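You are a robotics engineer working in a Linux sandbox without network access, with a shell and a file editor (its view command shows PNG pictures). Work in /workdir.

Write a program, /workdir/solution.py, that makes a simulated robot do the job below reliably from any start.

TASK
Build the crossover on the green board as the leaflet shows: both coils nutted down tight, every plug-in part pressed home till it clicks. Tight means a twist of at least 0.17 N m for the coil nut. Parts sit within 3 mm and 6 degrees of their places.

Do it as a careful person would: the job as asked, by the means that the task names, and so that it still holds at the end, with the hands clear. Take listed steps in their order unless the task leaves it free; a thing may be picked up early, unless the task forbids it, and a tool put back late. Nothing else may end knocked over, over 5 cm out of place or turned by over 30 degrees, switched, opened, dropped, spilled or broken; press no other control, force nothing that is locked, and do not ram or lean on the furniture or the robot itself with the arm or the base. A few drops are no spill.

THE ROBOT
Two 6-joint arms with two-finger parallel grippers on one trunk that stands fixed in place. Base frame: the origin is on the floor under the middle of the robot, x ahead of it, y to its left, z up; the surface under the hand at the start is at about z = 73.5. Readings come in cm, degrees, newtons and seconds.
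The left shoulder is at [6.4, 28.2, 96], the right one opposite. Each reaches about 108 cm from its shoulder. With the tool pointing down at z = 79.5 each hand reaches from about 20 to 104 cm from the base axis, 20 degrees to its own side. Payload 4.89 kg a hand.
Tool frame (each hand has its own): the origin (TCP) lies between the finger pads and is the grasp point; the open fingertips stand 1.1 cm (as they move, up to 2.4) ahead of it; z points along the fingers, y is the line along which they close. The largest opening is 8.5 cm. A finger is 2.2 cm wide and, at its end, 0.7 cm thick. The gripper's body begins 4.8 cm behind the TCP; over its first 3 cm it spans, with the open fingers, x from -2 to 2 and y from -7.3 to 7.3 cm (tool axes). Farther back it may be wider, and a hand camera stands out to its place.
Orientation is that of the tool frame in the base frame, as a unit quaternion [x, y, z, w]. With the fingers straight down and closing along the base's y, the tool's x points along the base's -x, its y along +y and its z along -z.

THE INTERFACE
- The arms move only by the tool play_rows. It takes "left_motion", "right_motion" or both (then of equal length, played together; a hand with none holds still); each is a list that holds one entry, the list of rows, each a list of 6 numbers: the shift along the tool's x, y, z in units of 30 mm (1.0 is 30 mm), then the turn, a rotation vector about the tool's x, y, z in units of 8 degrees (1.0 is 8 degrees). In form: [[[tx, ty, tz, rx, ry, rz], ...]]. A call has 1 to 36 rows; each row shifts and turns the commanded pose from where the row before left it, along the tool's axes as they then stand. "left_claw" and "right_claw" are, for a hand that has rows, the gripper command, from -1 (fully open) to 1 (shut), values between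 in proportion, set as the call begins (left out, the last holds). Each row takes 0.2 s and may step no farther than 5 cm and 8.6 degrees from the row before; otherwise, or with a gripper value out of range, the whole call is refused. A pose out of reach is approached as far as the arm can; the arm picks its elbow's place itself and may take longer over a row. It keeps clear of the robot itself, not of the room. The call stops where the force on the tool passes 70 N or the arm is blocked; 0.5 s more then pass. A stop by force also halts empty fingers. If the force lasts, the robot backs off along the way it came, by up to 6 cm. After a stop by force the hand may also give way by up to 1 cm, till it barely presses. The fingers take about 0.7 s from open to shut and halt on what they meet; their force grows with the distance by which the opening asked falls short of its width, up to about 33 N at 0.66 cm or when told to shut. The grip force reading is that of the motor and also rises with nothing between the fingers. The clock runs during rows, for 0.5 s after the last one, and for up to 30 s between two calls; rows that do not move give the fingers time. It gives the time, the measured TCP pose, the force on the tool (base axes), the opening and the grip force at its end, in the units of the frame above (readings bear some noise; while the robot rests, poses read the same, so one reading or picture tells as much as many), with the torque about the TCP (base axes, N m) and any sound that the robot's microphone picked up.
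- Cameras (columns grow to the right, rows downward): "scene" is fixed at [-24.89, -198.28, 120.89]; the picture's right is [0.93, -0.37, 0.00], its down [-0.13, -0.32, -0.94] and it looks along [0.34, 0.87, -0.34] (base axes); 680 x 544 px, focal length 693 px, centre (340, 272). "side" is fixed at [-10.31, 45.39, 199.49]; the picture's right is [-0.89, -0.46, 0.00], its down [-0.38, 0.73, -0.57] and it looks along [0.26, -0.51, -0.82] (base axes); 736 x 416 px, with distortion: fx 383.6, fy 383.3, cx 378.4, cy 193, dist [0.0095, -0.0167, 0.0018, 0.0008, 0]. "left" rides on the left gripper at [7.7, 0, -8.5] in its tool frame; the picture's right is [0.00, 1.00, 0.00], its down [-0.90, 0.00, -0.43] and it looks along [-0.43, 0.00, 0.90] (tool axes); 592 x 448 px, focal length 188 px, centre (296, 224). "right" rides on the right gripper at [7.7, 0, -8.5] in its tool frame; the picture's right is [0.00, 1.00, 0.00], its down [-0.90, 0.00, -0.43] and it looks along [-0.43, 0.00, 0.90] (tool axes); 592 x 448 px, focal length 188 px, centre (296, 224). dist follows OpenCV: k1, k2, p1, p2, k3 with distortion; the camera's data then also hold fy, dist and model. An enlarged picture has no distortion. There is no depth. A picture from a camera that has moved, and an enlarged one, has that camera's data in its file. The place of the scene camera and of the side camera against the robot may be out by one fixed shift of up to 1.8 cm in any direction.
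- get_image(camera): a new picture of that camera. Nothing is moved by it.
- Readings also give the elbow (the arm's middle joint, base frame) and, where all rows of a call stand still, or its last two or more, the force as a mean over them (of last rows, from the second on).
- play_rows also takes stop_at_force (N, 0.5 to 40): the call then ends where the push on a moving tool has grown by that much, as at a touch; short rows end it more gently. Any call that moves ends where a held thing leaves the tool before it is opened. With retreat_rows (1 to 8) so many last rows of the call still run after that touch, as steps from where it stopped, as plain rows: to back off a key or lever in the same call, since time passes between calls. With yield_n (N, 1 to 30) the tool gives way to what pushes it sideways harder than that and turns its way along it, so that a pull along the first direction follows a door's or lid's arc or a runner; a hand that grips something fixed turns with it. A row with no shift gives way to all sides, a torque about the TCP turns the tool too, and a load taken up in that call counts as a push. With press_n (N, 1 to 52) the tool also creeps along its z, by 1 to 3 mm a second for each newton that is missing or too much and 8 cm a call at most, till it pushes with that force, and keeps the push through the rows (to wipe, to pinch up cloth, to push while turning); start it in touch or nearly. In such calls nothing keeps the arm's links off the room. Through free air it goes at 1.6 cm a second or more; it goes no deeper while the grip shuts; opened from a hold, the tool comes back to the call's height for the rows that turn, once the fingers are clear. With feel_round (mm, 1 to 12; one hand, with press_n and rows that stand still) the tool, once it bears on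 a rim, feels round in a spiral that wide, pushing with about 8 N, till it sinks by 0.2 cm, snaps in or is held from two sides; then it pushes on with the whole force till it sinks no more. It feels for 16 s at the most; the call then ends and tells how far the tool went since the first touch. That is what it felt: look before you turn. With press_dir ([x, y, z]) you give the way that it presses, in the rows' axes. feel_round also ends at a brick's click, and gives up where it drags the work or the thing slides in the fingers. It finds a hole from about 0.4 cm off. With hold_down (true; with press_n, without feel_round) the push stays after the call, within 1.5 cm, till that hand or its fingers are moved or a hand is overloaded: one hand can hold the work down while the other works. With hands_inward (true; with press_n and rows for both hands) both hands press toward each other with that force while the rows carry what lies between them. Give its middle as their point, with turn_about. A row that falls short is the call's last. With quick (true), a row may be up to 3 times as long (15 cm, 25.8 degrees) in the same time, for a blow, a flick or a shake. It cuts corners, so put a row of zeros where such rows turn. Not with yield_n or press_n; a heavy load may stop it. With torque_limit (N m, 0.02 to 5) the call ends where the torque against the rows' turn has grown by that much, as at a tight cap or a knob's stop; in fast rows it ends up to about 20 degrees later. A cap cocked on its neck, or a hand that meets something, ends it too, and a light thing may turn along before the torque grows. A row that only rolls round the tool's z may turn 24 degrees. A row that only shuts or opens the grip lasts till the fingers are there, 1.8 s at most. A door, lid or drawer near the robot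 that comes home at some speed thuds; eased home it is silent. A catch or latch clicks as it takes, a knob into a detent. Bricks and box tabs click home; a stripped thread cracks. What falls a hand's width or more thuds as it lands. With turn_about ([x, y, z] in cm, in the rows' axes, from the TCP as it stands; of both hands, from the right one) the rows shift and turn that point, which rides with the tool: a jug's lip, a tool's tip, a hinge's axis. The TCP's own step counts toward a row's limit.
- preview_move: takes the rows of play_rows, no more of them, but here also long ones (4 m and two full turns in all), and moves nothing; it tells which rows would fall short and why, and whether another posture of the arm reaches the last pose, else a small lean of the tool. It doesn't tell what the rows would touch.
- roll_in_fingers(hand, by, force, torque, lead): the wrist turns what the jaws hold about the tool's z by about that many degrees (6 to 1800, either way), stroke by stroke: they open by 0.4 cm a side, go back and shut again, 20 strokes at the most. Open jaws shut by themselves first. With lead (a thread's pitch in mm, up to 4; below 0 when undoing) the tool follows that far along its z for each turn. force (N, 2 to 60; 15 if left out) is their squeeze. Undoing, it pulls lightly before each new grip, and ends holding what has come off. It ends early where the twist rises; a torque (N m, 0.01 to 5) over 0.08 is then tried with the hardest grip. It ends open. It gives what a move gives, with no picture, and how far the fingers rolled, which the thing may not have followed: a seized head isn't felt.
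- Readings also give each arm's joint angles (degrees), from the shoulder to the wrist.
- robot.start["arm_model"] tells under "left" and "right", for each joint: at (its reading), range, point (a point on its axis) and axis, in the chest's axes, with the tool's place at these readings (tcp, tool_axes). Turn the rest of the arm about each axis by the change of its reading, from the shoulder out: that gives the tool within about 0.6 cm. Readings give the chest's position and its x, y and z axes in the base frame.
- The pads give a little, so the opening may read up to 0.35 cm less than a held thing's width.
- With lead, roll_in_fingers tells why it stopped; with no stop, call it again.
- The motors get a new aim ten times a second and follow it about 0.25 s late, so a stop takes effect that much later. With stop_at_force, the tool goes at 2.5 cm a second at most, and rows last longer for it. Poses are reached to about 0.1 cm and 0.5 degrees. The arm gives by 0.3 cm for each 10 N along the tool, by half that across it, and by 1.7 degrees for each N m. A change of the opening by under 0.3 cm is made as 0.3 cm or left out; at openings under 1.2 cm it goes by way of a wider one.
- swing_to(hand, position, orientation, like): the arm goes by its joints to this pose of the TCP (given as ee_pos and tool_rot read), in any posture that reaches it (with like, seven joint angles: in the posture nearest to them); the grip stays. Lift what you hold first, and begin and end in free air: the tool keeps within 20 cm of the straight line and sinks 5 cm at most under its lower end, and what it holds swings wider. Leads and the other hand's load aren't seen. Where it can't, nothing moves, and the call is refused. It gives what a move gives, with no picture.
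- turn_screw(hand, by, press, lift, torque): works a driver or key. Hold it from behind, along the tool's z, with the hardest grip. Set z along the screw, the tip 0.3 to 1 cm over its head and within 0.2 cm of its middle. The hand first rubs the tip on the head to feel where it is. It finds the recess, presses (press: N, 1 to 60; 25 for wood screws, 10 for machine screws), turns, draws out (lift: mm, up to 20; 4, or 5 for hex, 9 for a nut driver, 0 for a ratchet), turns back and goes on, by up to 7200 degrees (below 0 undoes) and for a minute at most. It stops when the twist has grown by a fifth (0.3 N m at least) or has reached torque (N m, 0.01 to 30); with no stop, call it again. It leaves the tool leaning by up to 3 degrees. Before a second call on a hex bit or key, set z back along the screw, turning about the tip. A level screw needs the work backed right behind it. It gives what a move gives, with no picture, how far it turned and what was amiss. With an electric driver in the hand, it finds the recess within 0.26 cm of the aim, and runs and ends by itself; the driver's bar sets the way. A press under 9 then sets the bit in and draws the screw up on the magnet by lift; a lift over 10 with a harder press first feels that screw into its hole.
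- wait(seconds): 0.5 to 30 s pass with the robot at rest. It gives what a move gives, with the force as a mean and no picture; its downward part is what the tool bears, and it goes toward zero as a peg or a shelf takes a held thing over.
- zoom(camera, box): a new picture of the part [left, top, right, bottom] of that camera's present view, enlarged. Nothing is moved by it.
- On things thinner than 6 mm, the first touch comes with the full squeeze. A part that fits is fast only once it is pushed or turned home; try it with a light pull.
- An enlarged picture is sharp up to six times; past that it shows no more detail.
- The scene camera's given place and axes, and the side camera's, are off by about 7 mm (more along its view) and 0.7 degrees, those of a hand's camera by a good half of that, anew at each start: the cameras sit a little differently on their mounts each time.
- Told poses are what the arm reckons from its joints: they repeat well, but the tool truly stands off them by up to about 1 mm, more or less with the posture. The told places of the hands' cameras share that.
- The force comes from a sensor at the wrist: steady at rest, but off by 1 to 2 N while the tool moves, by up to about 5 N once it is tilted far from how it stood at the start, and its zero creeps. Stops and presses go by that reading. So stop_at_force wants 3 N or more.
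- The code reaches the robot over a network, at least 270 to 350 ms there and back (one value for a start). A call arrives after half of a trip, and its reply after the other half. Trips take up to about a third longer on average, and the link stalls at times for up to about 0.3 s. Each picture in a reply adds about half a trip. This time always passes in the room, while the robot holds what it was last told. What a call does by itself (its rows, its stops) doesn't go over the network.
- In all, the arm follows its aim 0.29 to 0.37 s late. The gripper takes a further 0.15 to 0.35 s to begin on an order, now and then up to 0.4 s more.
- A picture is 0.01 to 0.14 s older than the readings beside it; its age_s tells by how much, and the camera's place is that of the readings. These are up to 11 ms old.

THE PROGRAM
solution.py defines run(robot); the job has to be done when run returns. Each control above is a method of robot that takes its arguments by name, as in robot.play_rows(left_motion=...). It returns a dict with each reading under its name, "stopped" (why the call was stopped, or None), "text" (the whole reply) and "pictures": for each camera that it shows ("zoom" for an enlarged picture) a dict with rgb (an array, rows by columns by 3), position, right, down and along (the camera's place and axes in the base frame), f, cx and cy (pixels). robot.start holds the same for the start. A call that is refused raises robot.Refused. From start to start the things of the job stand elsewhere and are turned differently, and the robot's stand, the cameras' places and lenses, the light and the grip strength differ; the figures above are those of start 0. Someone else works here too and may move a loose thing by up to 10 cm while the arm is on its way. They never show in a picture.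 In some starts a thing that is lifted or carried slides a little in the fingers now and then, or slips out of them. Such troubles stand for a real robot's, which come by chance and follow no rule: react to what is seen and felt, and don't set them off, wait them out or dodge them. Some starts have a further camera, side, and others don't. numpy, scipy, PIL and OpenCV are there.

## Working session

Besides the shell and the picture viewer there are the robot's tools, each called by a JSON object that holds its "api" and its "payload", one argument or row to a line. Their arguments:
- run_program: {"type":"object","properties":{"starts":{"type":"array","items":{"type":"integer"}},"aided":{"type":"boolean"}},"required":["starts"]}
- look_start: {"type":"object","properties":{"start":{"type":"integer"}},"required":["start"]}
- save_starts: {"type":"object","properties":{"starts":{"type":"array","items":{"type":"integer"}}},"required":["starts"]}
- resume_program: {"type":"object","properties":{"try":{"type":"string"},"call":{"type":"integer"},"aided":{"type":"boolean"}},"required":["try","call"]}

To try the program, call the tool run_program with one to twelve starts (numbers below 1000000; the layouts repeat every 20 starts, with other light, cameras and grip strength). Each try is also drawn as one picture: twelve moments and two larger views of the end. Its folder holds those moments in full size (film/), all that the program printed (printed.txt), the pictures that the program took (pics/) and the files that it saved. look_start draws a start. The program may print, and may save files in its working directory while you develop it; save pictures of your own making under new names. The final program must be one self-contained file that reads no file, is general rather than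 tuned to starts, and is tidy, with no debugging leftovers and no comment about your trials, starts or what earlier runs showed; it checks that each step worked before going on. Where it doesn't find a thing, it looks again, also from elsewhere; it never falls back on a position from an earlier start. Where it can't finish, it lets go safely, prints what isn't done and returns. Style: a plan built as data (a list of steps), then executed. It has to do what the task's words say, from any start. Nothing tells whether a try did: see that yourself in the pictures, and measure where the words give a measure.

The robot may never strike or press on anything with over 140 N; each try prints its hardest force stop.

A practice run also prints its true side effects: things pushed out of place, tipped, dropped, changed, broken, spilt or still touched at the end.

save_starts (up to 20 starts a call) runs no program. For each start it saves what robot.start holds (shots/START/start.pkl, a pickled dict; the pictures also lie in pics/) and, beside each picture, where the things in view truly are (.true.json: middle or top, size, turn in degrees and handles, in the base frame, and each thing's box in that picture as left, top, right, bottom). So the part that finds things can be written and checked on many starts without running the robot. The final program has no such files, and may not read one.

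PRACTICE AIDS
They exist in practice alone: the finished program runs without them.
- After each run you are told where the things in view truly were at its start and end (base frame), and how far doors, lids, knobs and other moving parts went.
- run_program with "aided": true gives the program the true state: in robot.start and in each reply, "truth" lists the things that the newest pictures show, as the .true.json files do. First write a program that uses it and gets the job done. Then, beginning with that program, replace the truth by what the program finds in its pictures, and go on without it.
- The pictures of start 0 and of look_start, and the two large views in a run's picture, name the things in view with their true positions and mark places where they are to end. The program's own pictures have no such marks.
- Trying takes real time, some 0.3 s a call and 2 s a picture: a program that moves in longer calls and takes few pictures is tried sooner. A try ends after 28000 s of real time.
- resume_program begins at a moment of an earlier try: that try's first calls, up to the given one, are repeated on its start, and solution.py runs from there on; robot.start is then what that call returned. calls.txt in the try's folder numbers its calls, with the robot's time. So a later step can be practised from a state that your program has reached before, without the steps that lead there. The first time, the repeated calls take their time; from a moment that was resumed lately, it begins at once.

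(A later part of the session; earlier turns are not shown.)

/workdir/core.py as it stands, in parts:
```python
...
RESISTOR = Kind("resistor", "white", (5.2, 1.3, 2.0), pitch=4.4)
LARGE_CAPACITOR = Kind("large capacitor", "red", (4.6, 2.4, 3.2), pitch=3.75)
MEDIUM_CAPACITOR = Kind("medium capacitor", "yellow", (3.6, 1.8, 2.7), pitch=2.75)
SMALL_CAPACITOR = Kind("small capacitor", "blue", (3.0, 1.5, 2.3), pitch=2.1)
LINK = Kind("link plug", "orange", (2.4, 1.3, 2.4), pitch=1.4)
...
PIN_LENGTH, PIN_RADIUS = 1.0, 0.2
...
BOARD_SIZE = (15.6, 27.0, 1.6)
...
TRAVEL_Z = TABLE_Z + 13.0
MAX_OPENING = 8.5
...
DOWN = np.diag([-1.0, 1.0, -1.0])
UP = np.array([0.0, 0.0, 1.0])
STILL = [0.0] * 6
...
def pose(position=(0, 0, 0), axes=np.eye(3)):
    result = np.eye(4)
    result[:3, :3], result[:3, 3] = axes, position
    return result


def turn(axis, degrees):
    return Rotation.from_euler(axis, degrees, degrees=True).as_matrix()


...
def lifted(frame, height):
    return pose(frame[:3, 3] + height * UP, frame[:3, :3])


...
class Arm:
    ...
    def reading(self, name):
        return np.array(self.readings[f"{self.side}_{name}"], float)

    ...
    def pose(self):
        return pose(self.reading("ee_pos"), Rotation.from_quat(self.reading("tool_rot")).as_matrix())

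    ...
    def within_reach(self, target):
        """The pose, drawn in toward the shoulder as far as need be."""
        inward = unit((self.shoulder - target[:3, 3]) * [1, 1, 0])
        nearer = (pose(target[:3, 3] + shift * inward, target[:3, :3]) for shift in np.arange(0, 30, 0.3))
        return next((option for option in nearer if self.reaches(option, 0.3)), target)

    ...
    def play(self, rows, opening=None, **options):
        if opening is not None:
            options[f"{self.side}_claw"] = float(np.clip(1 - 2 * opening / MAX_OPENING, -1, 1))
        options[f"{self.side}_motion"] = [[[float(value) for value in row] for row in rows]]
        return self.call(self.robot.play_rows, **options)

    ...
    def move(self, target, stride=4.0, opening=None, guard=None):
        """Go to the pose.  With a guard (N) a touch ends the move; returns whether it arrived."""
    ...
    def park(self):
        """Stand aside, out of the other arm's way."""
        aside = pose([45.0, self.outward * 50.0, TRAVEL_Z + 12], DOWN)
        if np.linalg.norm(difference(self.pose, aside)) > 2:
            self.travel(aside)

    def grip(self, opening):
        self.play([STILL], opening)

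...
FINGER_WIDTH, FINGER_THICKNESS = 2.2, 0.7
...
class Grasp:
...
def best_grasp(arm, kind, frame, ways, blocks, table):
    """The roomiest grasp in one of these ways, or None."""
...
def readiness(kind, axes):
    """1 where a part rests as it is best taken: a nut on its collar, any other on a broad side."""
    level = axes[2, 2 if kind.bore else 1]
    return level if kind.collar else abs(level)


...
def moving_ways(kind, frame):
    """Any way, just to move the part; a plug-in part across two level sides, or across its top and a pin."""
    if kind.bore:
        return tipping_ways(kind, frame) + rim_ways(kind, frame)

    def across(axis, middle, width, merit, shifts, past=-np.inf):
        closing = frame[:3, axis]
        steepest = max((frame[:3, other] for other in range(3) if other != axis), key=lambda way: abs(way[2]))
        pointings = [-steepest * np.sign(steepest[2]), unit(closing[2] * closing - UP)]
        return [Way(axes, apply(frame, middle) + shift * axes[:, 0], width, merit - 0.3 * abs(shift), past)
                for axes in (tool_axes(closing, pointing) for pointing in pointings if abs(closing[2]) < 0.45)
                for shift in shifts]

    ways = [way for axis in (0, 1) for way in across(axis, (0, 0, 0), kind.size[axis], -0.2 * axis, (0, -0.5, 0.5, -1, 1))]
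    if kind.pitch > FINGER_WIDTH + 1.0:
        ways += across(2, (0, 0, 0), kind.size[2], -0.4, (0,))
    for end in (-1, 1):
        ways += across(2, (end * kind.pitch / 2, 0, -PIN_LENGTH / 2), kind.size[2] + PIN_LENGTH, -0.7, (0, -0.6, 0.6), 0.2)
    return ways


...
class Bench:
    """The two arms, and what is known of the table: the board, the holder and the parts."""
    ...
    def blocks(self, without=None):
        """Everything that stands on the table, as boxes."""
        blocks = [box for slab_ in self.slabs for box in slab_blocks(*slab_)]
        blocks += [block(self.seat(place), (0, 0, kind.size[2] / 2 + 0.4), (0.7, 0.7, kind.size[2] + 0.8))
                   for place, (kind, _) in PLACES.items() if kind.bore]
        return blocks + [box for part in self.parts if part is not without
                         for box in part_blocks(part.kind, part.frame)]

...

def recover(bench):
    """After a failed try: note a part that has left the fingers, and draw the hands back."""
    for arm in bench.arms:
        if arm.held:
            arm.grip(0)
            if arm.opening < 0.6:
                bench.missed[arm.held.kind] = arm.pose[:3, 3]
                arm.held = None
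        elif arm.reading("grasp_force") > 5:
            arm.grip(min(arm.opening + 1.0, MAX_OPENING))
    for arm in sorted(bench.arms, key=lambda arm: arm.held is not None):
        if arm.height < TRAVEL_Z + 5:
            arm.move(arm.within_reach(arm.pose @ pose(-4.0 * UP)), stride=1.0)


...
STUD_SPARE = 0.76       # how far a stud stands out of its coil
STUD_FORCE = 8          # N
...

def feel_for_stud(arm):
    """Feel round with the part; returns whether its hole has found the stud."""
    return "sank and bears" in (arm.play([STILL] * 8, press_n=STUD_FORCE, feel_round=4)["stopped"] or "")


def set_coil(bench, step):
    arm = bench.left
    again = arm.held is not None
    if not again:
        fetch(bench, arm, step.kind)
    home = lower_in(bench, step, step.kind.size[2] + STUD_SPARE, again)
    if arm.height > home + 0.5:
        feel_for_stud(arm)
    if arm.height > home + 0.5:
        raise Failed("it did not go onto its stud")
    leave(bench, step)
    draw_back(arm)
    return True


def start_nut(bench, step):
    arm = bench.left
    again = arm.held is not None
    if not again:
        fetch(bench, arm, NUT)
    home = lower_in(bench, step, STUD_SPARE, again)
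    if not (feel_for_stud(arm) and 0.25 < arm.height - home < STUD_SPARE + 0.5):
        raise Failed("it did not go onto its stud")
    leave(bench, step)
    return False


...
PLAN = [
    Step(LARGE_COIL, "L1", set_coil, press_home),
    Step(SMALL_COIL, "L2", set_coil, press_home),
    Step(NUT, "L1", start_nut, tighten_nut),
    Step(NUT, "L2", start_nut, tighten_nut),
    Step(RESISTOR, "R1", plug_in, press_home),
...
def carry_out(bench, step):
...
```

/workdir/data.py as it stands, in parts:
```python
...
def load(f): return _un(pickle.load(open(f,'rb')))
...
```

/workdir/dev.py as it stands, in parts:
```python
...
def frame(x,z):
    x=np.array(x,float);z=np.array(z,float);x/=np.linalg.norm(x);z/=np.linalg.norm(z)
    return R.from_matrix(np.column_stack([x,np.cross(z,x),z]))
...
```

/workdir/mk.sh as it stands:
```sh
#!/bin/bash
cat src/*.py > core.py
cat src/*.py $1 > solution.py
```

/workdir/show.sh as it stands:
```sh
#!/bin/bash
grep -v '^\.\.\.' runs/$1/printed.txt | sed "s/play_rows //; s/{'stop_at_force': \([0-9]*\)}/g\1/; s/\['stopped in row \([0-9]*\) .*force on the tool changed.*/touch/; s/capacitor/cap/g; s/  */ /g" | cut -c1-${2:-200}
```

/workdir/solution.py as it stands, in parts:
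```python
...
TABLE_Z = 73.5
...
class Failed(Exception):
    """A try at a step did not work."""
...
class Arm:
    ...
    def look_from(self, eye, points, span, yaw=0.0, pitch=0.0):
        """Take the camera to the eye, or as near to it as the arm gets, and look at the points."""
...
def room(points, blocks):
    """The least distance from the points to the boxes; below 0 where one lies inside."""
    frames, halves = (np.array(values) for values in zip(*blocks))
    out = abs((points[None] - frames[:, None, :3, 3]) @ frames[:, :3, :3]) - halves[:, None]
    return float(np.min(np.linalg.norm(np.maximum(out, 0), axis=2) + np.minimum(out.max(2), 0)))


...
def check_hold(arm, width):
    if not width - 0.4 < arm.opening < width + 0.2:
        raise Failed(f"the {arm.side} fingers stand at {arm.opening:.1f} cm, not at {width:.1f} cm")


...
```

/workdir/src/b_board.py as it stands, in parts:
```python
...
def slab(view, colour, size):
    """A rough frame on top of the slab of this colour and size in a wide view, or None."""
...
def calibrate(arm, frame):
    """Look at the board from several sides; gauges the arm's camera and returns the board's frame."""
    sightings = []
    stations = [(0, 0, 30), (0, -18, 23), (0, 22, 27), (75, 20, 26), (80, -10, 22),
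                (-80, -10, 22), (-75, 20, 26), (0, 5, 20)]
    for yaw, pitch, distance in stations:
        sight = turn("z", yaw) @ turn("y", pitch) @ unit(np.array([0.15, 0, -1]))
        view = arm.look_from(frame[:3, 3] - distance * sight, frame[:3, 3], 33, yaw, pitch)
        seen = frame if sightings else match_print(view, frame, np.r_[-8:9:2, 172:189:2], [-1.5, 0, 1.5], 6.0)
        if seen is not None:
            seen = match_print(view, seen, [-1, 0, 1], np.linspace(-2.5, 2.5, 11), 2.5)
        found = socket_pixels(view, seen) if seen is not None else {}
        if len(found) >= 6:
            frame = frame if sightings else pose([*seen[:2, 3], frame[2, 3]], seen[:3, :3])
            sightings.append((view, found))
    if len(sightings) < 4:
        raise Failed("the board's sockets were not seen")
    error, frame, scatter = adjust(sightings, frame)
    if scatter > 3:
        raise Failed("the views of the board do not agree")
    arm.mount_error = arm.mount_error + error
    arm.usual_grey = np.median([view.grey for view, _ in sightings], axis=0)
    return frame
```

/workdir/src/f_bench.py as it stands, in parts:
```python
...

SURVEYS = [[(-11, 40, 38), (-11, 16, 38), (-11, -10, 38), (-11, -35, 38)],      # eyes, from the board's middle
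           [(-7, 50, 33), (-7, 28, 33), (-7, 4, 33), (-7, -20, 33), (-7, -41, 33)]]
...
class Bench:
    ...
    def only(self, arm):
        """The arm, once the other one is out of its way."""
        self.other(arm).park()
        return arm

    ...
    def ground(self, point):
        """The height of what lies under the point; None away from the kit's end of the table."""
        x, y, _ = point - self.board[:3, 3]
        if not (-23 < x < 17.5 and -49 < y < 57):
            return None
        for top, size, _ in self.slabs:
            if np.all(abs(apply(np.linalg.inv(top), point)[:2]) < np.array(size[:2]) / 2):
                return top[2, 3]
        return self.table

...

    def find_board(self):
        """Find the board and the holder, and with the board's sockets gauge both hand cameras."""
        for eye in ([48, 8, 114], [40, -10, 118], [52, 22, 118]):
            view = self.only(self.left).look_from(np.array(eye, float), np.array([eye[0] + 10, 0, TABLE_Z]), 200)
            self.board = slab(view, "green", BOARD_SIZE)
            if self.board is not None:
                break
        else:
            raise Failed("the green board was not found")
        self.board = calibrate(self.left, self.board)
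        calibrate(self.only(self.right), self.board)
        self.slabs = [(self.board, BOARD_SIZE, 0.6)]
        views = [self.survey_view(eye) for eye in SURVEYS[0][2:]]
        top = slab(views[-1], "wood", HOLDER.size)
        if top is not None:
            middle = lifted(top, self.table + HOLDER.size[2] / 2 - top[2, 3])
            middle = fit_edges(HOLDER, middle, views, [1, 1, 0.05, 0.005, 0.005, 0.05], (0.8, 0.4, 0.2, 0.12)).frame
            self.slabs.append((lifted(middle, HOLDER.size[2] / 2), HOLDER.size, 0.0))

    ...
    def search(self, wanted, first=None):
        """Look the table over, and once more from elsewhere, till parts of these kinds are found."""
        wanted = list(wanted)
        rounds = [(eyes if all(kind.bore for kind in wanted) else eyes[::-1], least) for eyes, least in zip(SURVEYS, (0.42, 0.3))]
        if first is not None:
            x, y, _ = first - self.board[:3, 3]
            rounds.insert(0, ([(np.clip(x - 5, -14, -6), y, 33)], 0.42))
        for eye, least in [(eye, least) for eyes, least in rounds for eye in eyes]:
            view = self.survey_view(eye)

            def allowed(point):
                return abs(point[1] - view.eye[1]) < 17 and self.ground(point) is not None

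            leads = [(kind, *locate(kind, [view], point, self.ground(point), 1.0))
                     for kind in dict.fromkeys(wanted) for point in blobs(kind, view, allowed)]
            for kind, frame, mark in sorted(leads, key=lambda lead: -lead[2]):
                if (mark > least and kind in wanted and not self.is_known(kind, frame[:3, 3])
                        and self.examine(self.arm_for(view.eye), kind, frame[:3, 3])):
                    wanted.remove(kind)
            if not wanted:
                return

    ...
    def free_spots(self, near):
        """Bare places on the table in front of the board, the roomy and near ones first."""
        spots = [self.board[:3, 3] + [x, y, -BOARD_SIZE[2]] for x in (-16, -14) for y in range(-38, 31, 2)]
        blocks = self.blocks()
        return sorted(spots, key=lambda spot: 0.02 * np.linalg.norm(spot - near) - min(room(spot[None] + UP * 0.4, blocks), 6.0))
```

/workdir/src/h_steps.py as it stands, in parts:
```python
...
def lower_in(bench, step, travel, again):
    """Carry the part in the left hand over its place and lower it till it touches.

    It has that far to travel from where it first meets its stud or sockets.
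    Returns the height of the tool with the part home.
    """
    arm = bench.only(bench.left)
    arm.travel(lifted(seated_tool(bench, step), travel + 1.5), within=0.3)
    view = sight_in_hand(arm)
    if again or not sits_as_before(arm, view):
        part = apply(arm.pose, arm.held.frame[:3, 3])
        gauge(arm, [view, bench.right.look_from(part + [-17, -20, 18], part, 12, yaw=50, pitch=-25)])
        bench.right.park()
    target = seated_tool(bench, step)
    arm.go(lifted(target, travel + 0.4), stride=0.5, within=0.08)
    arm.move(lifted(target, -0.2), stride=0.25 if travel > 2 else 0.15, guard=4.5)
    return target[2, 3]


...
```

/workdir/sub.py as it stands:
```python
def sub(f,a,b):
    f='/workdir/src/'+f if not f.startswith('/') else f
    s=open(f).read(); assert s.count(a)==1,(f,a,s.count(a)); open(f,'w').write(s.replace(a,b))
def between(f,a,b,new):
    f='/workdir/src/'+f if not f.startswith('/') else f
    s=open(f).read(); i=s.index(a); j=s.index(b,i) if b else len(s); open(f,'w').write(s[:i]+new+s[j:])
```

```bash
cd /workdir && grep -h "feel_round" runs/024*/spy.txt | sed -E "s/.*press_n': ([0-9]+), 'feel_round': 4\} \[[^]]*\]/\1/; s/the left tool went since the first touch//; s/stopped in row//" | cut -c1-130 | sort -k1,1n | awk '{printf "%s\n",$0}' | sed 's/ (left hand)//; s/it sank and bears again, or is held from/SANK/' | head -60
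```

```text
8 F [-0.2, -0.6, 1.1] w 2.49 [': [-0.03, 0.01, -0.01]', ' 8: SANK']
8 F [-0.2, -0.7, 0.1] w 2.33 [': [-0.02, 0.01, -0.01]', ' 8: SANK']
8 F [-0.4, -0.6, 1.2] w 2.32 [': [0.2, 0.01, -0.15]', ' 8: SANK']
8 F [-0.5, -0.5, 0.3] w 2.31 [': [0.01, 0.0, -0.04]', ' 8: SANK']
8 F [-0.5, 0.3, 1.3] w 2.32 [': [-0.01, 0.01, -0.03]', ' 8: SANK']
8 F [-0.5, 1.1, 1.4] w 2.33 [': [-0.14, 0.03, -0.22]', ' 8: SANK']
8 F [-1.0, 0.5, 1.0] w 2.44 [': [0.04, -0.02, -0.07]', ' 8: SANK']
8 F [-12.5, 7.4, 10.8] w 2.28 [': [0.02, -0.01, -0.12]']
8 F [0.0, -0.4, 1.6] w 2.48 [': [-0.01, 0.0, -0.08]', ' 8: SANK']
8 F [0.0, 1.1, 0.3] w 2.39 [': [0.01, -0.03, -0.09]', ' 8: SANK']
8 F [0.2, 1.6, 1.3] w 2.49 [': [-0.05, 0.0, -0.13]', ' 8: SANK']
8 F [0.3, -0.4, 0.7] w 2.32 [': [0.03, 0.0, -0.01]', 'stops so far: 1, the hardest at 70 N', ' 8: it sank and bears ag
8 F [0.4, 0.2, -0.2] w 2.33 [': [-0.01, 0.0, -0.02]', ' 8: SANK']
8 F [0.5, -0.8, 1.1] w 2.32 [': [-0.19, 0.03, -0.16]', ' 8: SANK']
8 F [0.5, 0.3, 0.1] w 2.28 [': [-0.03, 0.0, -0.01]', ' 8: SANK']
8 F [0.5, 7.5, 6.9] w 5.2 [': [-0.06, -0.04, -0.11]']
8 F [0.6, -0.2, 0.6] w 2.32 [': [-0.02, 0.0, -0.01]', ' 8: SANK']
8 F [0.6, -0.4, 0.6] w 2.48 [': [-0.01, -0.01, -0.05]', ' 8: SANK']
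8 F [0.7, -0.8, 0.7] w 2.31 [': [-0.02, 0.0, -0.03]', ' 8: SANK']
8 F [1.0, 0.4, 0.8] w 2.33 [': [-0.02, 0.0, -0.02]', ' 8: SANK']
8 F [1.3, -1.0, 1.2] w 2.33 [': [-0.02, 0.01, -0.02]', ' 8: SANK']
8 F [1.4, -0.8, 0.0] w 2.32 [': [-0.02, 0.01, -0.02]', ' 8: SANK']
8 F [1.7, -0.9, 1.0] w 2.45 [': [-0.01, 0.01, -0.03]', ' 8: SANK']
8 F [1.7, -1.7, 0.7] w 2.47 [': [-0.01, 0.0, -0.03]', ' 8: SANK']
8 F [13.4, -0.1, 6.5] w 2.32 [': [-0.08, 0.03, -0.15]']
8 F [2.2, -1.5, 0.9] w 2.31 [': [-0.01, 0.0, -0.04]', ' 8: SANK']
8 F [2.4, 0.1, 0.6] w 2.33 [': [-0.03, 0.02, -0.01]', ' 8: SANK']
8 F [3.0, 0.0, 9.1] w 0.0 [': [-0.25, -0.36, 0.0]', 'stops so far: 1, the hardest at 70 N']
24 F [-0.1, 0.4, 1.4] w 2.4 [': [-0.02, 0.06, -0.12]', 'heard: snap', ' 8: SANK']
24 F [-0.1, 0.6, 1.5] w 1.48 [': [0.01, 0.02, -0.82]', 'heard: snap', ' 8: SANK']
24 F [-0.3, 0.3, 1.5] w 1.28 [': [-0.05, 0.03, -0.11]', 'heard: snap', 'stops so far: 1, the hardest at 70 N', ' 8: it
24 F [-0.3, 0.7, 1.8] w 1.27 [': [-0.03, -0.06, -0.12]', 'heard: snap', ' 8: SANK'
24 F [-0.5, -0.3, 1.8] w 1.27 [': [-0.04, -0.06, -0.13]', 'heard: snap', ' 8: SANK
24 F [-0.5, -0.5, 1.2] w 1.49 [': [0.0, 0.04, -0.83]', 'heard: snap', ' 8: SANK']
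24 F [-0.9, 0.8, 2.2] w 1.79 [': [-0.08, 0.03, -0.13]', 'heard: snap', ' 8: SANK']
24 F [-1.0, -0.8, 0.3] w 1.27 [': [-0.06, 0.12, -0.12]', 'heard: snap', ' 8: SANK'
24 F [-1.2, -0.8, 0.6] w 1.33 [': [-0.13, 0.01, -0.12]', 'heard: snap', ' 8: SANK'
24 F [-1.5, 0.8, 2.3] w 1.27 [': [-0.1, -0.12, -0.12]', 'heard: snap', ' 8: SANK']
24 F [-1.7, 0.7, 1.1] w 1.28 [': [-0.02, 0.05, -0.84]', 'heard: snap', 'stops so far: 1, the hardest at 70 N', ' 8: it
24 F [0.0, -1.2, 0.6] w 1.27 [': [0.0, 0.06, -0.11]', 'heard: snap', ' 8: SANK']
24 F [0.0, 1.1, 1.5] w 1.28 [': [-0.12, -0.08, -0.11]', 'heard: snap', ' 8: SANK']
24 F [0.2, -1.2, 1.2] w 1.27 [': [-0.03, -0.05, -0.12]', 'heard: snap', ' 8: SANK'
24 F [0.2, 0.2, 2.2] w 1.29 [': [-0.13, 0.04, -0.11]', 'heard: snap', ' 8: SANK']
24 F [0.3, 0.0, 0.4] w 2.39 [': [-0.09, 0.02, -0.14]', 'heard: snap', ' 8: SANK']
24 F [0.4, -0.5, 1.4] w 2.41 [': [-0.08, 0.0, -0.15]', 'heard: snap', ' 8: SANK']
24 F [0.4, -1.1, -0.8] w 1.27 [': [-0.03, 0.05, -0.11]', 'heard: snap', ' 8: SANK'
24 F [0.7, 0.5, 1.9] w 1.32 [': [-0.12, 0.05, -0.12]', 'heard: snap', ' 8: SANK']
24 F [0.8, -1.2, 1.9] w 1.27 [': [-0.01, 0.1, -0.12]', 'heard: snap', ' 8: SANK']
24 F [1.2, 1.3, 1.2] w 1.51 [': [-0.12, 0.02, -0.12]', 'heard: snap', ' 8: SANK']
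24 F [1.8, -0.7, 0.5] w 1.8 [': [-0.1, 0.01, -0.13]', 'heard: snap', ' 8: SANK']
24 F [2.1, 2.6, -1.1] w 2.41 [': [-0.13, 0.05, -0.13]', 'heard: snap', ' 8: SANK']
```

```bash
cd /workdir && sed -n '/#265 STEP/,/STEP resistor R1/p' runs/024_start52/spy.txt | grep -v -E "roll_in|stops so far: 1, the hardest at 70 N'\]$" | sed "s/stopped in row//; s/the force on the tool changed by as much/touch/; s/play_rows //; s/'stops so far: 1, the hardest at 70 N', //" | cut -c1-190; sed -n '/STEP large capacitor C1 try 0/,/STEP link plug J1/p' runs/024_start52/spy.txt | grep -v -E "roll_in|stops so far: 1, the hardest at 70 N'\]$" | sed "s/stopped in row//; s/the force on the tool changed by as much/touch/; s/play_rows //; s/'stops so far: 1, the hardest at 70 N', //" | cut -c1-190; grep -B3 -A3 "nip_up 0.18" runs/024_start60/spy.txt | cut -c1-200;  grep  "nip_up" runs/024*/spy.txt | cut -d' ' -f4- | cut -c1-200
```

```text
#265 STEP coil nut L2 try 2 t=720.0 cpu=71 real=990
  #265 search ['coil nut']
  #275 locate coil nut [ 72.18 -12.69  74.3 ] mark 0.07 err [-3.7  -4.49 -4.04] yaw 0 tilt 79/0
  #275 locate coil nut [ 71.45 -13.27  76.03] mark 0.05 err [-4.45 -5.33 -2.46] yaw 0 tilt 18/0
  #275 locate coil nut [ 70.98 -13.36  77.32] mark 0.05 err [-4.92 -5.16 -0.99] yaw 0 tilt 87/0
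  #286 locate coil nut [76.76 10.44 76.22] mark 0.04 err [ 1.05 -0.67 -2.34] yaw 0 tilt 73/0
  #286 locate coil nut [75.71 11.28 78.69] mark 0.91 err [ 0.02 -0.02 -0.01] yaw 0 tilt 1/0
  #286 locate coil nut [75.71 11.28 78.69] mark 0.91 err [ 0.02 -0.02 -0.01] yaw 0 tilt 1/0
  #295 locate coil nut [ 71.93 -12.81  75.07] mark 0.13 err [-4.03 -4.87 -3.41] yaw 0 tilt 27/0
  #295 locate coil nut [ 71.46 -12.49  75.94] mark 0.12 err [-4.44 -4.66 -2.46] yaw 0 tilt 60/0
  #295 locate coil nut [ 71.01 -12.75  77.02] mark 0.02 err [-4.9  -4.75 -1.08] yaw 0 tilt 179/0
  #310 locate coil nut [76.43 -7.76 77.26] mark 0.14 err [ 0.56  0.31 -0.85] yaw 0 tilt 160/0
  #310 locate coil nut [75.95 -8.01 78.44] mark 0.91 err [ 0.05 -0.01 -0.06] yaw 0 tilt 1/0
  #310 pick left coil nut [75.95 -8.01 78.44] w 2.43 open 3.6 yaw/lean -0.0 [ 0. -1.  0.]
  #321 in hand left views 1 rim 0.84 at [-0.08 -0.01  1.98] before err [-0.09  0.03  0.13] yaw 0 tilt 0/0 | fit err [-0.03  0.01 -0.07] yaw 0 tilt 1/0
   #323 left {'stop_at_force': 4.5} [75.84, -8.0, 80.47] F [-0.5, 0.1, 0.1] w 2.32 [' 3 (left hand): touch']
  #323 lower_in left 0.85
   #324 left {'press_n': 8, 'feel_round': 4} [75.87, -8.01, 80.45] F [0.3, -0.4, 0.7] w 2.32 ['the left tool went since the first touch: [0.03, 0.0, -0.01]', ' 8 (left hand): it sank and bea
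  #326 proud 0.66 err [-0.01 -0.03 -0.65] yaw 0 tilt 0/0
  #331 proud 0.44 err [-0.01 -0.03 -0.45] yaw 0 tilt 0/0
  #334 proud 0.22 err [-0.01 -0.03 -0.25] yaw 0 tilt 0/0
  #338 proud -0.01 err [-0.01 -0.03 -0.05] yaw 0 tilt 0/0
  #341 proud 0.05 err [-0.01 -0.03 -0.05] yaw 0 tilt 0/0
  #351 nip_up 0.27 yaw -31 grip 38.7: 12 12 1 -2 19 12 26 27
#353 STEP resistor R1 try 0 t=1015.3 cpu=81 real=1323
#474 STEP large capacitor C1 try 0 t=1283.7 cpu=85 real=1654
  #474 pick right large capacitor [ 60.52 -38.63  74.69] w 4.6 open 5.8 yaw/lean 76.0 [ 1. -1.  0.]
   #484 right {} [60.77, -37.37, 85.36] F [0.3, -0.3, -0.9] w 3.16 [' 4 (right hand): the held thing left the tool; the comma']
  #484 pick FAILED: the right arm was stopped:  4 (right hand): the held thing left the tool; the commanded pose is now the measured one
  #484 try_step FAILED: the right arm was stopped:  4 (right hand): the held thing left the tool; the commanded pose is now the measured one
The large capacitor for C1: the right arm was stopped:  4 (right hand): the held thing left the tool; the commanded pose is now the measured one.
#486 STEP large capacitor C1 try 1 t=1308.3 cpu=85 real=1674
  #486 search ['large capacitor']
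  #494 locate large capacitor [ 59.85 -32.48  74.83] mark 0.90 err [-0.03 -0.01 -0.01] yaw 0 tilt 97/96
  #494 pick right large capacitor [ 59.85 -32.48  74.83] w 4.6 open 5.8 yaw/lean 33.0 [ 4. -6.  0.]
  #502 hand_over
  #507 in hand right views 2 rim 0.76 at [1.35 0.01 2.49] before err [-0.05 -0.08 -0.06] yaw -0 tilt 45/44 | fit err [-0.04 -0.02 -0.01] yaw 0 tilt 44/44
  #516 in hand left views 1 rim 0.85 at [0.   0.   2.65] before err [-0.02 -0.06  0.01] yaw -0 tilt 0/0 | fit err [-0.02 -0.04 -0.13] yaw -0 tilt 0/0
   #519 left {'stop_at_force': 4.5} [76.68, 4.19, 79.36] F [-0.4, 0.9, 0.2] w 2.4 [' 10 (left hand): the force on the tool changed by as muc']
  #519 lower_in left 0.26
  #524 proud 0.0 err [ 0.01 -0.03 -0.1 ] yaw -0 tilt 0/0
#524 STEP link plug J1 try 0 t=1383.9 cpu=89 real=1754
  #259 proud 0.04 err [ 0.03 -0.05  0.01] yaw 0 tilt 0/0
   #262 roll_in_fingers left {'by': 720, 'force': 20, 'torque': 0.2, 'lead': 1.0} [65.97, -3.05, 79.88] F [0.4, 0.8, -0.1] w 3.53 ['fingers rolled: 8.0', 'strokes: 2', 'stopped: the twist at the wrist
  #263 proud 0.06 err [ 0.03 -0.05  0.01] yaw 0 tilt 0/0
  #279 nip_up 0.18 yaw -56 grip 27.6: 7 -1 -3 -5 13 11 19 13 29 15 25 16 19 6
  #281 proud 0.05 err [ 0.03 -0.05  0.01] yaw 0 tilt 0/0
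   #284 roll_in_fingers left {'by': 720, 'force': 20, 'torque': 0.2, 'lead': 1.0} [65.95, -3.02, 79.96] F [0.4, 0.9, 0.4] w 3.72 ['fingers rolled: 1.0', 'strokes: 2', 'stopped: the twist at the wrist 
  #285 proud 0.03 err [ 0.03 -0.05  0.01] yaw 0 tilt 0/0
nip_up 0.31 yaw -39 grip 38.8: 18 11 6 3 -6 18 19 24 32 39
nip_up 0.27 yaw -31 grip 38.7: 12 12 1 -2 19 12 26 27
nip_up 0.36 yaw -15 grip 42.7: 13 24 35 37
nip_up 0.28 yaw -31 grip 42.6: -4 -6 16 14 22 22 36 25
nip_up 0.30 yaw -31 grip 36.5: 6 3 -7 10 19 23 31 41
nip_up 0.26 yaw -32 grip 36.9: 8 -1 -2 4 20 22 27 30
nip_up 0.34 yaw -35 grip 33.8: 9 0 -5 -11 13 27 23 34 35
nip_up 0.36 yaw -51 grip 34.1: 25 22 19 16 12 4 0 0 -9 20 26 37 40
nip_up 0.26 yaw -51 grip 25.1: 20 19 21 17 17 12 9 -5 2 -6 25 27 33
nip_up 0.26 yaw -27 grip 24.4: 12 5 -2 12 20 32 27
nip_up 0.27 yaw -31 grip 27.7: 4 -1 -7 15 16 27 29 33
nip_up 0.31 yaw -32 grip 27.9: -1 4 13 17 25 26 32 32
nip_up 0.25 yaw -55 grip 43.3: 23 25 26 32 23 28 25 22 3 2 1 -17 17 42
nip_up 0.38 yaw -43 grip 44.0: 9 8 0 -13 18 21 24 32 22 44 39
nip_up 0.28 yaw -27 grip 31.8: 9 4 -3 -6 17 28 32
nip_up 0.29 yaw -11 grip 31.6: 23 30 36
nip_up 0.29 yaw -36 grip 27.5: 5 -4 -14 9 17 21 17 27 25
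nip_up 0.18 yaw -56 grip 27.6: 7 -1 -3 -5 13 11 19 13 29 15 25 16 19 6
nip_up 0.21 yaw -55 grip 27.3: 22 9 5 7 5 -4 -6 -13 12 25 17 21 18 17
nip_up 0.27 yaw -15 grip 30.7: 13 22 24 29
nip_up 0.27 yaw -51 grip 31.1: 20 22 22 15 15 12 7 -2 -3 -14 11 24 31
nip_up 0.26 yaw -47 grip 40.5: 17 26 16 25 14 5 2 -3 -12 9 25 32
nip_up 0.33 yaw -47 grip 41.0: 13 24 28 23 8 8 9 -3 -7 -1 32 33
nip_up 0.29 yaw -27 grip 37.1: -2 -13 11 30 26 31 38
nip_up 0.30 yaw -20 grip 36.7: 17 20 20 29 41
```

```bash
cd /workdir && python - <<'E'
from sub import *
between('e_grasp.py','''    ways = [way for axis in (0, 1) for way in across(''',None,'''    shifts = (0, -0.5, 0.5, -1, 1)
    ways = across(0, (0, 0, 0), kind.size[0], 0.0, shifts)
    ways += across(1, (0, 0, 0), kind.size[1], -1.8, shifts)    # held so, it can't be tipped onto a broad side
    if kind.pitch > FINGER_WIDTH + 1.0 and abs(frame[2, 0]) < 0.45:
        ways += across(2, (0, 0, 0), kind.size[2], -0.4, (0,))
    for end in (-1, 1):
        pin = (end * kind.pitch / 2, 0, -PIN_LENGTH / 2)
        ways += across(2, pin, kind.size[2] + PIN_LENGTH, -0.7, (0, -0.6, 0.6), past=0.2)
    return ways
''')
between('h_steps.py','def feel_for_stud(arm):','def set_coil','''def feel_for_stud(arm):
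    """Feel round with the part; returns whether the stud is in its hole and holds it sideways."""
    stopped = arm.play([STILL] * 8, press_n=STUD_FORCE, feel_round=3)["stopped"] or ""
    return "sank and bears" in stopped or np.linalg.norm(arm.reading("wrist_force")[:2]) > 0.75 * STUD_FORCE


''')
sub('h_steps.py','''    if not (feel_for_stud(arm) and 0.25 < arm.height - home < STUD_SPARE + 0.5):
        raise''','''    on_stud = feel_for_stud(arm) and 0.25 < arm.height - home < STUD_SPARE + 0.5
    if not on_stud and arm.move(lifted(arm.pose, 1.5), stride=0.3, guard=20):    # unless its thread has caught
        raise''')
between('g_hands.py','def recover(bench):',None,'''def recover(bench):
    """After a failed try: draw the hands back, and note a part that has left the fingers."""
    for arm in bench.arms:
        if not arm.held and arm.reading("grasp_force") > 5:
            arm.grip(min(arm.opening + 1.0, MAX_OPENING))
    for arm in sorted(bench.arms, key=lambda arm: arm.held is not None):
        if arm.height < TRAVEL_Z + 5:
            arm.move(arm.within_reach(arm.pose @ pose(-4.0 * UP)), stride=1.0)
        if arm.held:
            arm.grip(0)
            if arm.opening < 0.6:
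                bench.missed[arm.held.kind] = arm.pose[:3, 3]
                arm.held = None
''')
E
./mk.sh spy.py; cat > t12.py <<'E'
from core import *
import pickle
st=pickle.load(open('shots/17/start.pkl','rb'))
class R: start=st
b=Bench(R); b.board=pose([62.5,7,75.1]); b.slabs=[(b.board,BOARD_SIZE,.6)]
for k in (LINK,SMALL_CAPACITOR,MEDIUM_CAPACITOR,LARGE_CAPACITOR,RESISTOR):
  for name,rest in (('end',turn('y',90)),('top',turn('x',180))):
    o=[]
    for yaw in (0,70):
      ax=turn('z',yaw)@rest
      f=pose([48,-15,73.45+(abs(ax)@k.size)[2]/2],ax)
      g=best_grasp(b.right,k,f,moving_ways(k,f),b.blocks(),b.table)
      h=np.linalg.inv(g.tool)@f
      o+=[g.width,h[:3,3].round(2),round(max(readiness(k,turn('y',l)@DOWN@h[:3,:3]) for l in (-20,55)),2)]
    print(k.name,name,*o)
E
python t12.py
cat > e7.py <<'E'
def resumed(b):
    b.missed[LINK]=np.array([73.3,-22.9,74.6])
    carry_out(b,PLAN[10])
    b.left.park()
E
python mkres.py 024_start53 491 e7.py && ./mk.sh x.py
```

```text
link plug end 3.4 [0.   0.5  1.36] 0.82 3.4 [0.   0.5  1.36] 0.82
link plug top 2.4 [0.   0.   1.44] 0.82 2.4 [ 0.   -0.    1.44] 0.82
small capacitor end 3.3 [0.   0.5  1.07] 0.82 3.3 [0.   0.5  1.07] 0.82
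small capacitor top 3.0 [0.   0.   1.45] 0.82 3.0 [ 0.   -0.    1.45] 0.82
medium capacitor end 3.7 [0.   0.5  1.68] 0.82 3.7 [0.   0.5  1.68] 0.82
medium capacitor top 3.6 [0.   0.   1.24] 0.82 3.6 [ 0.   -0.    1.24] 0.82
large capacitor end 4.2 [0.   0.5  2.11] 0.82 4.2 [0.   0.5  2.11] 0.82
large capacitor top 4.6 [0.   0.   1.35] 0.82 4.6 [ 0.   -0.    1.35] 0.82
resistor end 3.0 [0.   0.5  2.55] 0.82 3.0 [0.   0.5  2.55] 0.82
resistor top 5.2 [0.   0.   1.29] 0.82 5.2 [ 0.   -0.    1.29] 0.82
state of call 491 built ['large coil', 'small coil', 'coil nut', 'coil nut', 'resistor', 'resistor', 'small capacitor', 'medium capacitor', 'large capacitor', 'link plug']
```

{"api": "resume_program", "payload": {
  "try": "024_start53",
  "call": 491,
  "aided": true
}}

```text
start 53: the program ran to its end; ended at 1383 s after 61 calls; force stops 0; side effects: none; picture: runs/025_start53/film.png
truly, at the start (base frame, cm): large copper coil middle [64.5, 24.9, 74.9], turned 14.0 degrees; small copper coil middle [76.6, 3.5, 74.5], turned -112.0 degrees; large capacitor middle [48.1, 1.0, 74.7], turned -10.0 degrees; medium capacitor middle [72.4, -9.8, 74.6], turned 15.0 degrees; small capacitor middle [45.2, -5.8, 74.2], turned -112.0 degrees; power resistor middle [65.4, -36.0, 74.1], turned -170.0 degrees; power resistor middle [44.2, -33.0, 74.1], turned -53.0 degrees; link plug middle [72.5, -24.9, 74.1], turned 135.0 degrees; link plug middle [46.5, -18.6, 74.1], turned -146.0 degrees; coil nut middle [55.4, 28.2, 74.1], turned -1.0 degrees; coil nut middle [56.9, 22.5, 74.1], turned -13.0 degrees; leaflet middle [85.9, -22.0, 86.8], turned -90.0 degrees
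truly, at the end (base frame, cm): large copper coil middle [65.7, 11.3, 76.5], turned 15.0 degrees; small copper coil middle [65.9, -8.0, 76.1], turned -111.0 degrees; large capacitor middle [66.7, 4.2, 76.2], turned 90.0 degrees; medium capacitor middle [66.7, -1.8, 76.0], turned 90.0 degrees; small capacitor middle [58.5, -7.8, 75.8], turned 90.0 degrees; power resistor middle [61.9, 5.4, 75.6], turned -90.0 degrees; power resistor middle [61.9, -1.4, 75.6], turned 90.0 degrees; link plug middle [57.5, 2.0, 75.8], turned 90.0 degrees; link plug middle [57.9, 12.0, 75.8], turned 90.0 degrees; coil nut middle [65.7, 11.3, 78.5], turned -33.0 degrees; coil nut middle [65.9, -8.0, 77.7], turned -52.0 degrees; bass port middle [55.0, 56.0, 75.7], turned -90.0 degrees; small tweeter middle [55.0, 64.0, 74.7], turned -90.0 degrees; control knob middle [62.5, 53.5, 74.3], turned -90.0 degrees; brass thumb nut middle [47.7, 68.8, 74.1], turned -90.0 degrees; full range driver middle [63.0, 61.5, 75.1], turned -90.0 degrees
  #550 proud 0.02 err [-0.04  0.03 -0.14] yaw -0 tilt 0/0 | calls 552 pics 14 real 1502 16:14:40 16:39:42
```

```bash
cd /workdir && sed "s/stopped in row//; s/the force on the tool changed by as much/touch/; s/play_rows //" runs/025_start53/spy.txt | cut -c1-170; for s in 54 55; do grep -B4 -A6 "pick FAILED" runs/024_start$s/spy.txt | cut -c1-190; done
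```

```text
#492 STEP link plug J2 try 0 t=1266.0 cpu=1 real=1325
  #492 search ['link plug']
  #500 locate link plug [ 73.31 -22.88  74.6 ] mark 0.91 err [-0.1   0.04 -0.11] yaw -13 tilt 89/90
  #500 pick right link plug [ 73.31 -22.88  74.6 ] w 3.4 open 3.9 yaw/lean -56.0 [ 0. -1.  0.]
  #508 put_down right
   #511 right {'stop_at_force': 4} [45.92, -26.02, 75.74] F [-0.1, 2.1, 2.5] w 3.36 [' 7 (right hand): the force on the tool changed by as muc']
  #513 search ['link plug']
  #522 locate link plug [ 46.28 -24.36  74.1 ] mark 0.91 err [-0.12  0.04 -0.  ] yaw -0 tilt 90/90
  #522 pick right link plug [ 46.28 -24.36  74.1 ] w 2.4 open 3.6 yaw/lean -0.0 [ 0. -0.  0.]
  #530 hand_over
  #534 in hand right views 2 rim 0.79 at [-1.18  0.02  1.98] before err [-0.02  0.03 -0.01] yaw -0 tilt 45/45 | fit err [-0.04 -0.02 -0.1 ] yaw -0 tilt 45/45
  #543 in hand left views 1 rim 0.83 at [-0.03 -0.01  2.49] before err [-0.    0.01 -0.1 ] yaw 0 tilt 0/0 | fit err [-0.01 -0.02 -0.1 ] yaw 0 tilt 1/0
   #545 left {'stop_at_force': 4.5} [57.46, 2.0, 78.79] F [0.2, 0.3, 0.1] w 1.28 [' 12 (left hand): the force on the tool changed by as muc']
  #545 lower_in left 0.14
   #546 left {'press_n': 24} [57.44, 2.03, 78.67] F [-5.3, 3.9, 22.8] w 1.28 ['heard: snap']
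  #550 proud 0.02 err [-0.04  0.03 -0.14] yaw -0 tilt 0/0
calls 552 pics 14 real 1502 16:14:40 16:39:42
   #417 play_rows left {'press_n': 24} [76.64, 14.08, 79.11] F [-10.5, 1.8, 23.0] w 2.39 ['heard: snap']
  #421 proud -0.03 err [-0.   -0.02 -0.15] yaw -0 tilt 0/0
#421 STEP link plug J1 try 0 t=1193.8 cpu=76 real=1469
  #421 pick right link plug [64.37 -4.94 74.01] w 2.4 open 3.6 yaw/lean 3.0 [-0. -1.  0.]
  #429 pick FAILED: the right fingers stand at 0.0 cm, not at 2.4 cm
  #429 try_step FAILED: the right fingers stand at 0.0 cm, not at 2.4 cm
The link plug for J1: the right fingers stand at 0.0 cm, not at 2.4 cm.
#431 STEP link plug J1 try 1 t=1215.7 cpu=76 real=1490
  #431 search ['link plug']
  #440 locate link plug [58.5  -4.83 73.99] mark 0.87 err [ 0.1   0.04 -0.11] yaw 0 tilt 89/90
  #440 pick right link plug [58.5  -4.83 73.99] w 2.4 open 3.6 yaw/lean 3.0 [ 0. -1.  0.]
  #154 lower_in left 0.00
  #157 proud 0.03 err [ 0.03 -0.01 -0.03] yaw 0 tilt 0/0
#157 STEP small coil L2 try 0 t=301.1 cpu=68 real=493
  #157 pick left small coil [67.88 19.43 74.46] w 4.0 open 5.2 yaw/lean -0.0 [ 0. -0.  0.]
  #161 pick FAILED: the small coil is no longer where it was seen
  #161 try_step FAILED: the small coil is no longer where it was seen
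The small coil for L2: the small coil is no longer where it was seen.
#162 STEP small coil L2 try 1 t=309.9 cpu=68 real=500
  #162 search ['small coil']
  #171 locate small coil [62.42 22.43 74.45] mark 0.88 err [ 0.02  0.03 -0.05] yaw 0 tilt 178/0
  #171 pick left small coil [62.42 22.43 74.45] w 4.0 open 5.2 yaw/lean -0.0 [ 1. -1.  0.]
```

```bash
cd /workdir && for s in 53 57 59 60 63; do grep -B5 " felt " runs/024_start$s/spy.txt | sed "s/stopped in row//; s/the force on the tool changed by as muc.*/touch/; s/play_rows //; s/the left tool went since the first touch//" | cut -c1-150; echo; done; awk 'length>120{print FILENAME": "FNR": "length}' src/*.py; python -m pyflakes core.py 2>&1 | head
```

```text
  #292 lower_in left 0.25
   #293 left {'press_n': 24} [61.85, 5.36, 77.95] F [-5.6, 3.2, 24.6] w 1.28 ['heard: snap']
  #297 proud 0.42 err [-0.04  0.03 -0.14] yaw -0 tilt 0/0
   #301 left {'stop_at_force': 4} [61.88, 5.44, 79.41] F [-0.4, -0.2, 0.4] w 0.0 [' 14 (left hand): touch
   #302 left {'press_n': 32} [61.89, 5.44, 79.4] F [-8.8, 4.1, 31.8] w 0.0 []
  #304 felt 0.05

  #309 lower_in left 0.94
   #310 left {'press_n': 24, 'feel_round': 4} [66.89, 5.39, 78.16] F [0.4, -1.1, -0.8] w 1.27 [': [-0.03, 0.05, -0.11]', 'heard: snap', ' 8 (left hand
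  #313 proud 1.03 err [ 0.05 -0.   -0.08] yaw -1 tilt 0/0
   #317 left {'stop_at_force': 4} [66.96, 5.42, 79.49] F [-0.4, -0.4, -0.3] w 0.0 [' 16 (left hand): touch
   #318 left {'press_n': 32} [66.97, 5.42, 79.47] F [-9.5, 4.3, 31.2] w 0.0 []
  #320 felt 0.05

  #266 lower_in left 0.27
   #267 left {'press_n': 24} [61.92, -4.55, 78.25] F [-5.8, 4.5, 23.7] w 1.27 ['heard: snap']
  #271 proud 0.43 err [ 0.03  0.04 -0.03] yaw 0 tilt 0/0
   #275 left {'stop_at_force': 4} [61.93, -4.6, 79.53] F [0.0, -0.3, 1.1] w 0.0 [' 16 (left hand): touch
   #276 left {'press_n': 32} [61.93, -4.6, 79.52] F [-9.3, 3.3, 31.8] w 0.0 []
  #278 felt 0.05

  #358 lower_in left -0.02
   #359 left {'press_n': 24} [61.94, 3.49, 78.03] F [-3.9, 1.8, 23.4] w 1.27 ['heard: snap']
  #363 proud 1.04 err [ 0.02 -0.05 -0.04] yaw 0 tilt 0/0
   #368 left {'stop_at_force': 4} [61.92, 3.55, 79.52] F [0.8, 0.4, -0.4] w 0.0 [' 15 (left hand): touch
   #369 left {'press_n': 32} [61.93, 3.55, 79.5] F [-7.9, 5.6, 32.8] w 0.0 []
  #371 felt 0.04

  #267 lower_in left 0.69
   #268 left {'press_n': 24} [61.9, 5.47, 77.98] F [-6.1, 3.4, 22.3] w 1.27 ['heard: snap']
  #271 proud 0.78 err [-0.01  0.03 -0.02] yaw 0 tilt 0/0
   #275 left {'stop_at_force': 4} [61.88, 5.44, 79.51] F [-0.1, -0.2, 1.5] w 0.0 [' 15 (left hand): touch
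   #276 left {'press_n': 32} [61.89, 5.42, 79.49] F [-7.8, 4.4, 32.0] w 0.0 []
  #278 felt 0.01

src/f_bench.py: 116: 130
src/f_bench.py: 148: 129
python3.13: No module named pyflakes
```

```bash
cd /workdir && python - <<'E'
from sub import *
between('f_bench.py','    def find_board(self):','        self.slabs = [(self.board','''    def find_board(self):
        """Find the board and the holder, and with the board's sockets gauge both hand cameras."""
        for eye in FIRST_EYES:
            view = self.only(self.left).look_from(np.array(eye, float), np.array([eye[0] + 10, 0, TABLE_Z]), 200)
            rough = slab(view, "green", BOARD_SIZE)
            self.board = None if rough is None else calibrate(self.left, rough)
            if self.board is not None and calibrate(self.only(self.right), self.board) is not None:
                break
        else:
            raise Failed("the green board and its sockets were not found")
''')
sub('f_bench.py','''SURVEYS = [[''','''FIRST_EYES = [(48, 8, 114), (40, -10, 118), (52, 22, 118)]                      # eyes, in the base frame
SURVEYS = [[''')
sub('b_board.py','''    """Look at the board from several sides; gauges the arm's camera and returns the board's frame."""''','''    """Look at the board from several sides; gauges the arm's camera and returns the board's frame, or None."""''')
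sub('b_board.py','''        raise Failed("the board's sockets were not seen")
''','''        return None
''')
sub('b_board.py','''        raise Failed("the views of the board do not agree")
''','''        return None
''')
sub('f_bench.py','''        rounds = [(eyes if all(kind.bore for kind in wanted) else eyes[::-1], least) for eyes, least in zip(SURVEYS, (0.42, 0.3))]
''','''        order = 1 if all(kind.bore for kind in wanted) else -1
        rounds = [(SURVEYS[0][::order], 0.42), (SURVEYS[1][::order], 0.3)]    # eyes, and the least mark of a lead
''')
sub('f_bench.py','''        return sorted(spots, key=lambda spot: 0.02 * np.linalg.norm(spot - near) - min(room(spot[None] + UP * 0.4, blocks), 6.0))''','''
        def merit(spot):
            return min(room(spot[None] + UP * 0.4, blocks), 6.0) - 0.02 * np.linalg.norm(spot - near)

        return sorted(spots, key=merit, reverse=True)''')
sub('h_steps.py','''guard=4.5)
    return target[2, 3]''','''guard=4.5)
    check_hold(arm, step.kind.size[1])
    return target[2, 3]''')
E
./mk.sh /dev/null; awk 'length>120{print FILENAME": "FNR": "length}' src/*.py
python - <<'E'
import ast,re,collections
s=open('/workdir/solution.py').read(); t=ast.parse(s)
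names=set()
for n in ast.walk(t):
    if isinstance(n,(ast.FunctionDef,ast.ClassDef)): names.add(n.name)
    if isinstance(n,ast.Name) and isinstance(n.ctx,ast.Store): names.add(n.id)
    if isinstance(n,ast.Attribute) and isinstance(n.ctx,ast.Store): names.add(n.attr)
    if isinstance(n,ast.alias): names.add((n.asname or n.name))
    if isinstance(n,ast.arg): names.add(n.arg)
c=collections.Counter(re.findall(r'\w+',s))
print([n for n in names if c[n]<2])
for f in ast.walk(t):
    if isinstance(f,ast.FunctionDef):
        st={n.id for n in ast.walk(f) if isinstance(n,ast.Name) and isinstance(n.ctx,ast.Store)}|{a.arg for a in f.args.args}
        ld={n.id for n in ast.walk(f) if isinstance(n,ast.Name) and isinstance(n.ctx,ast.Load)}
        u=st-ld-{'_','self'}
        if u: print(f.name,u)
E
wc solution.py
```

```text
['run']
 1492  8920 70231 solution.py
```

```bash
cd /workdir && cp core.py good3.py && ./mk.sh spy.py && python -c "import solution"
```

```text
(no output)
```

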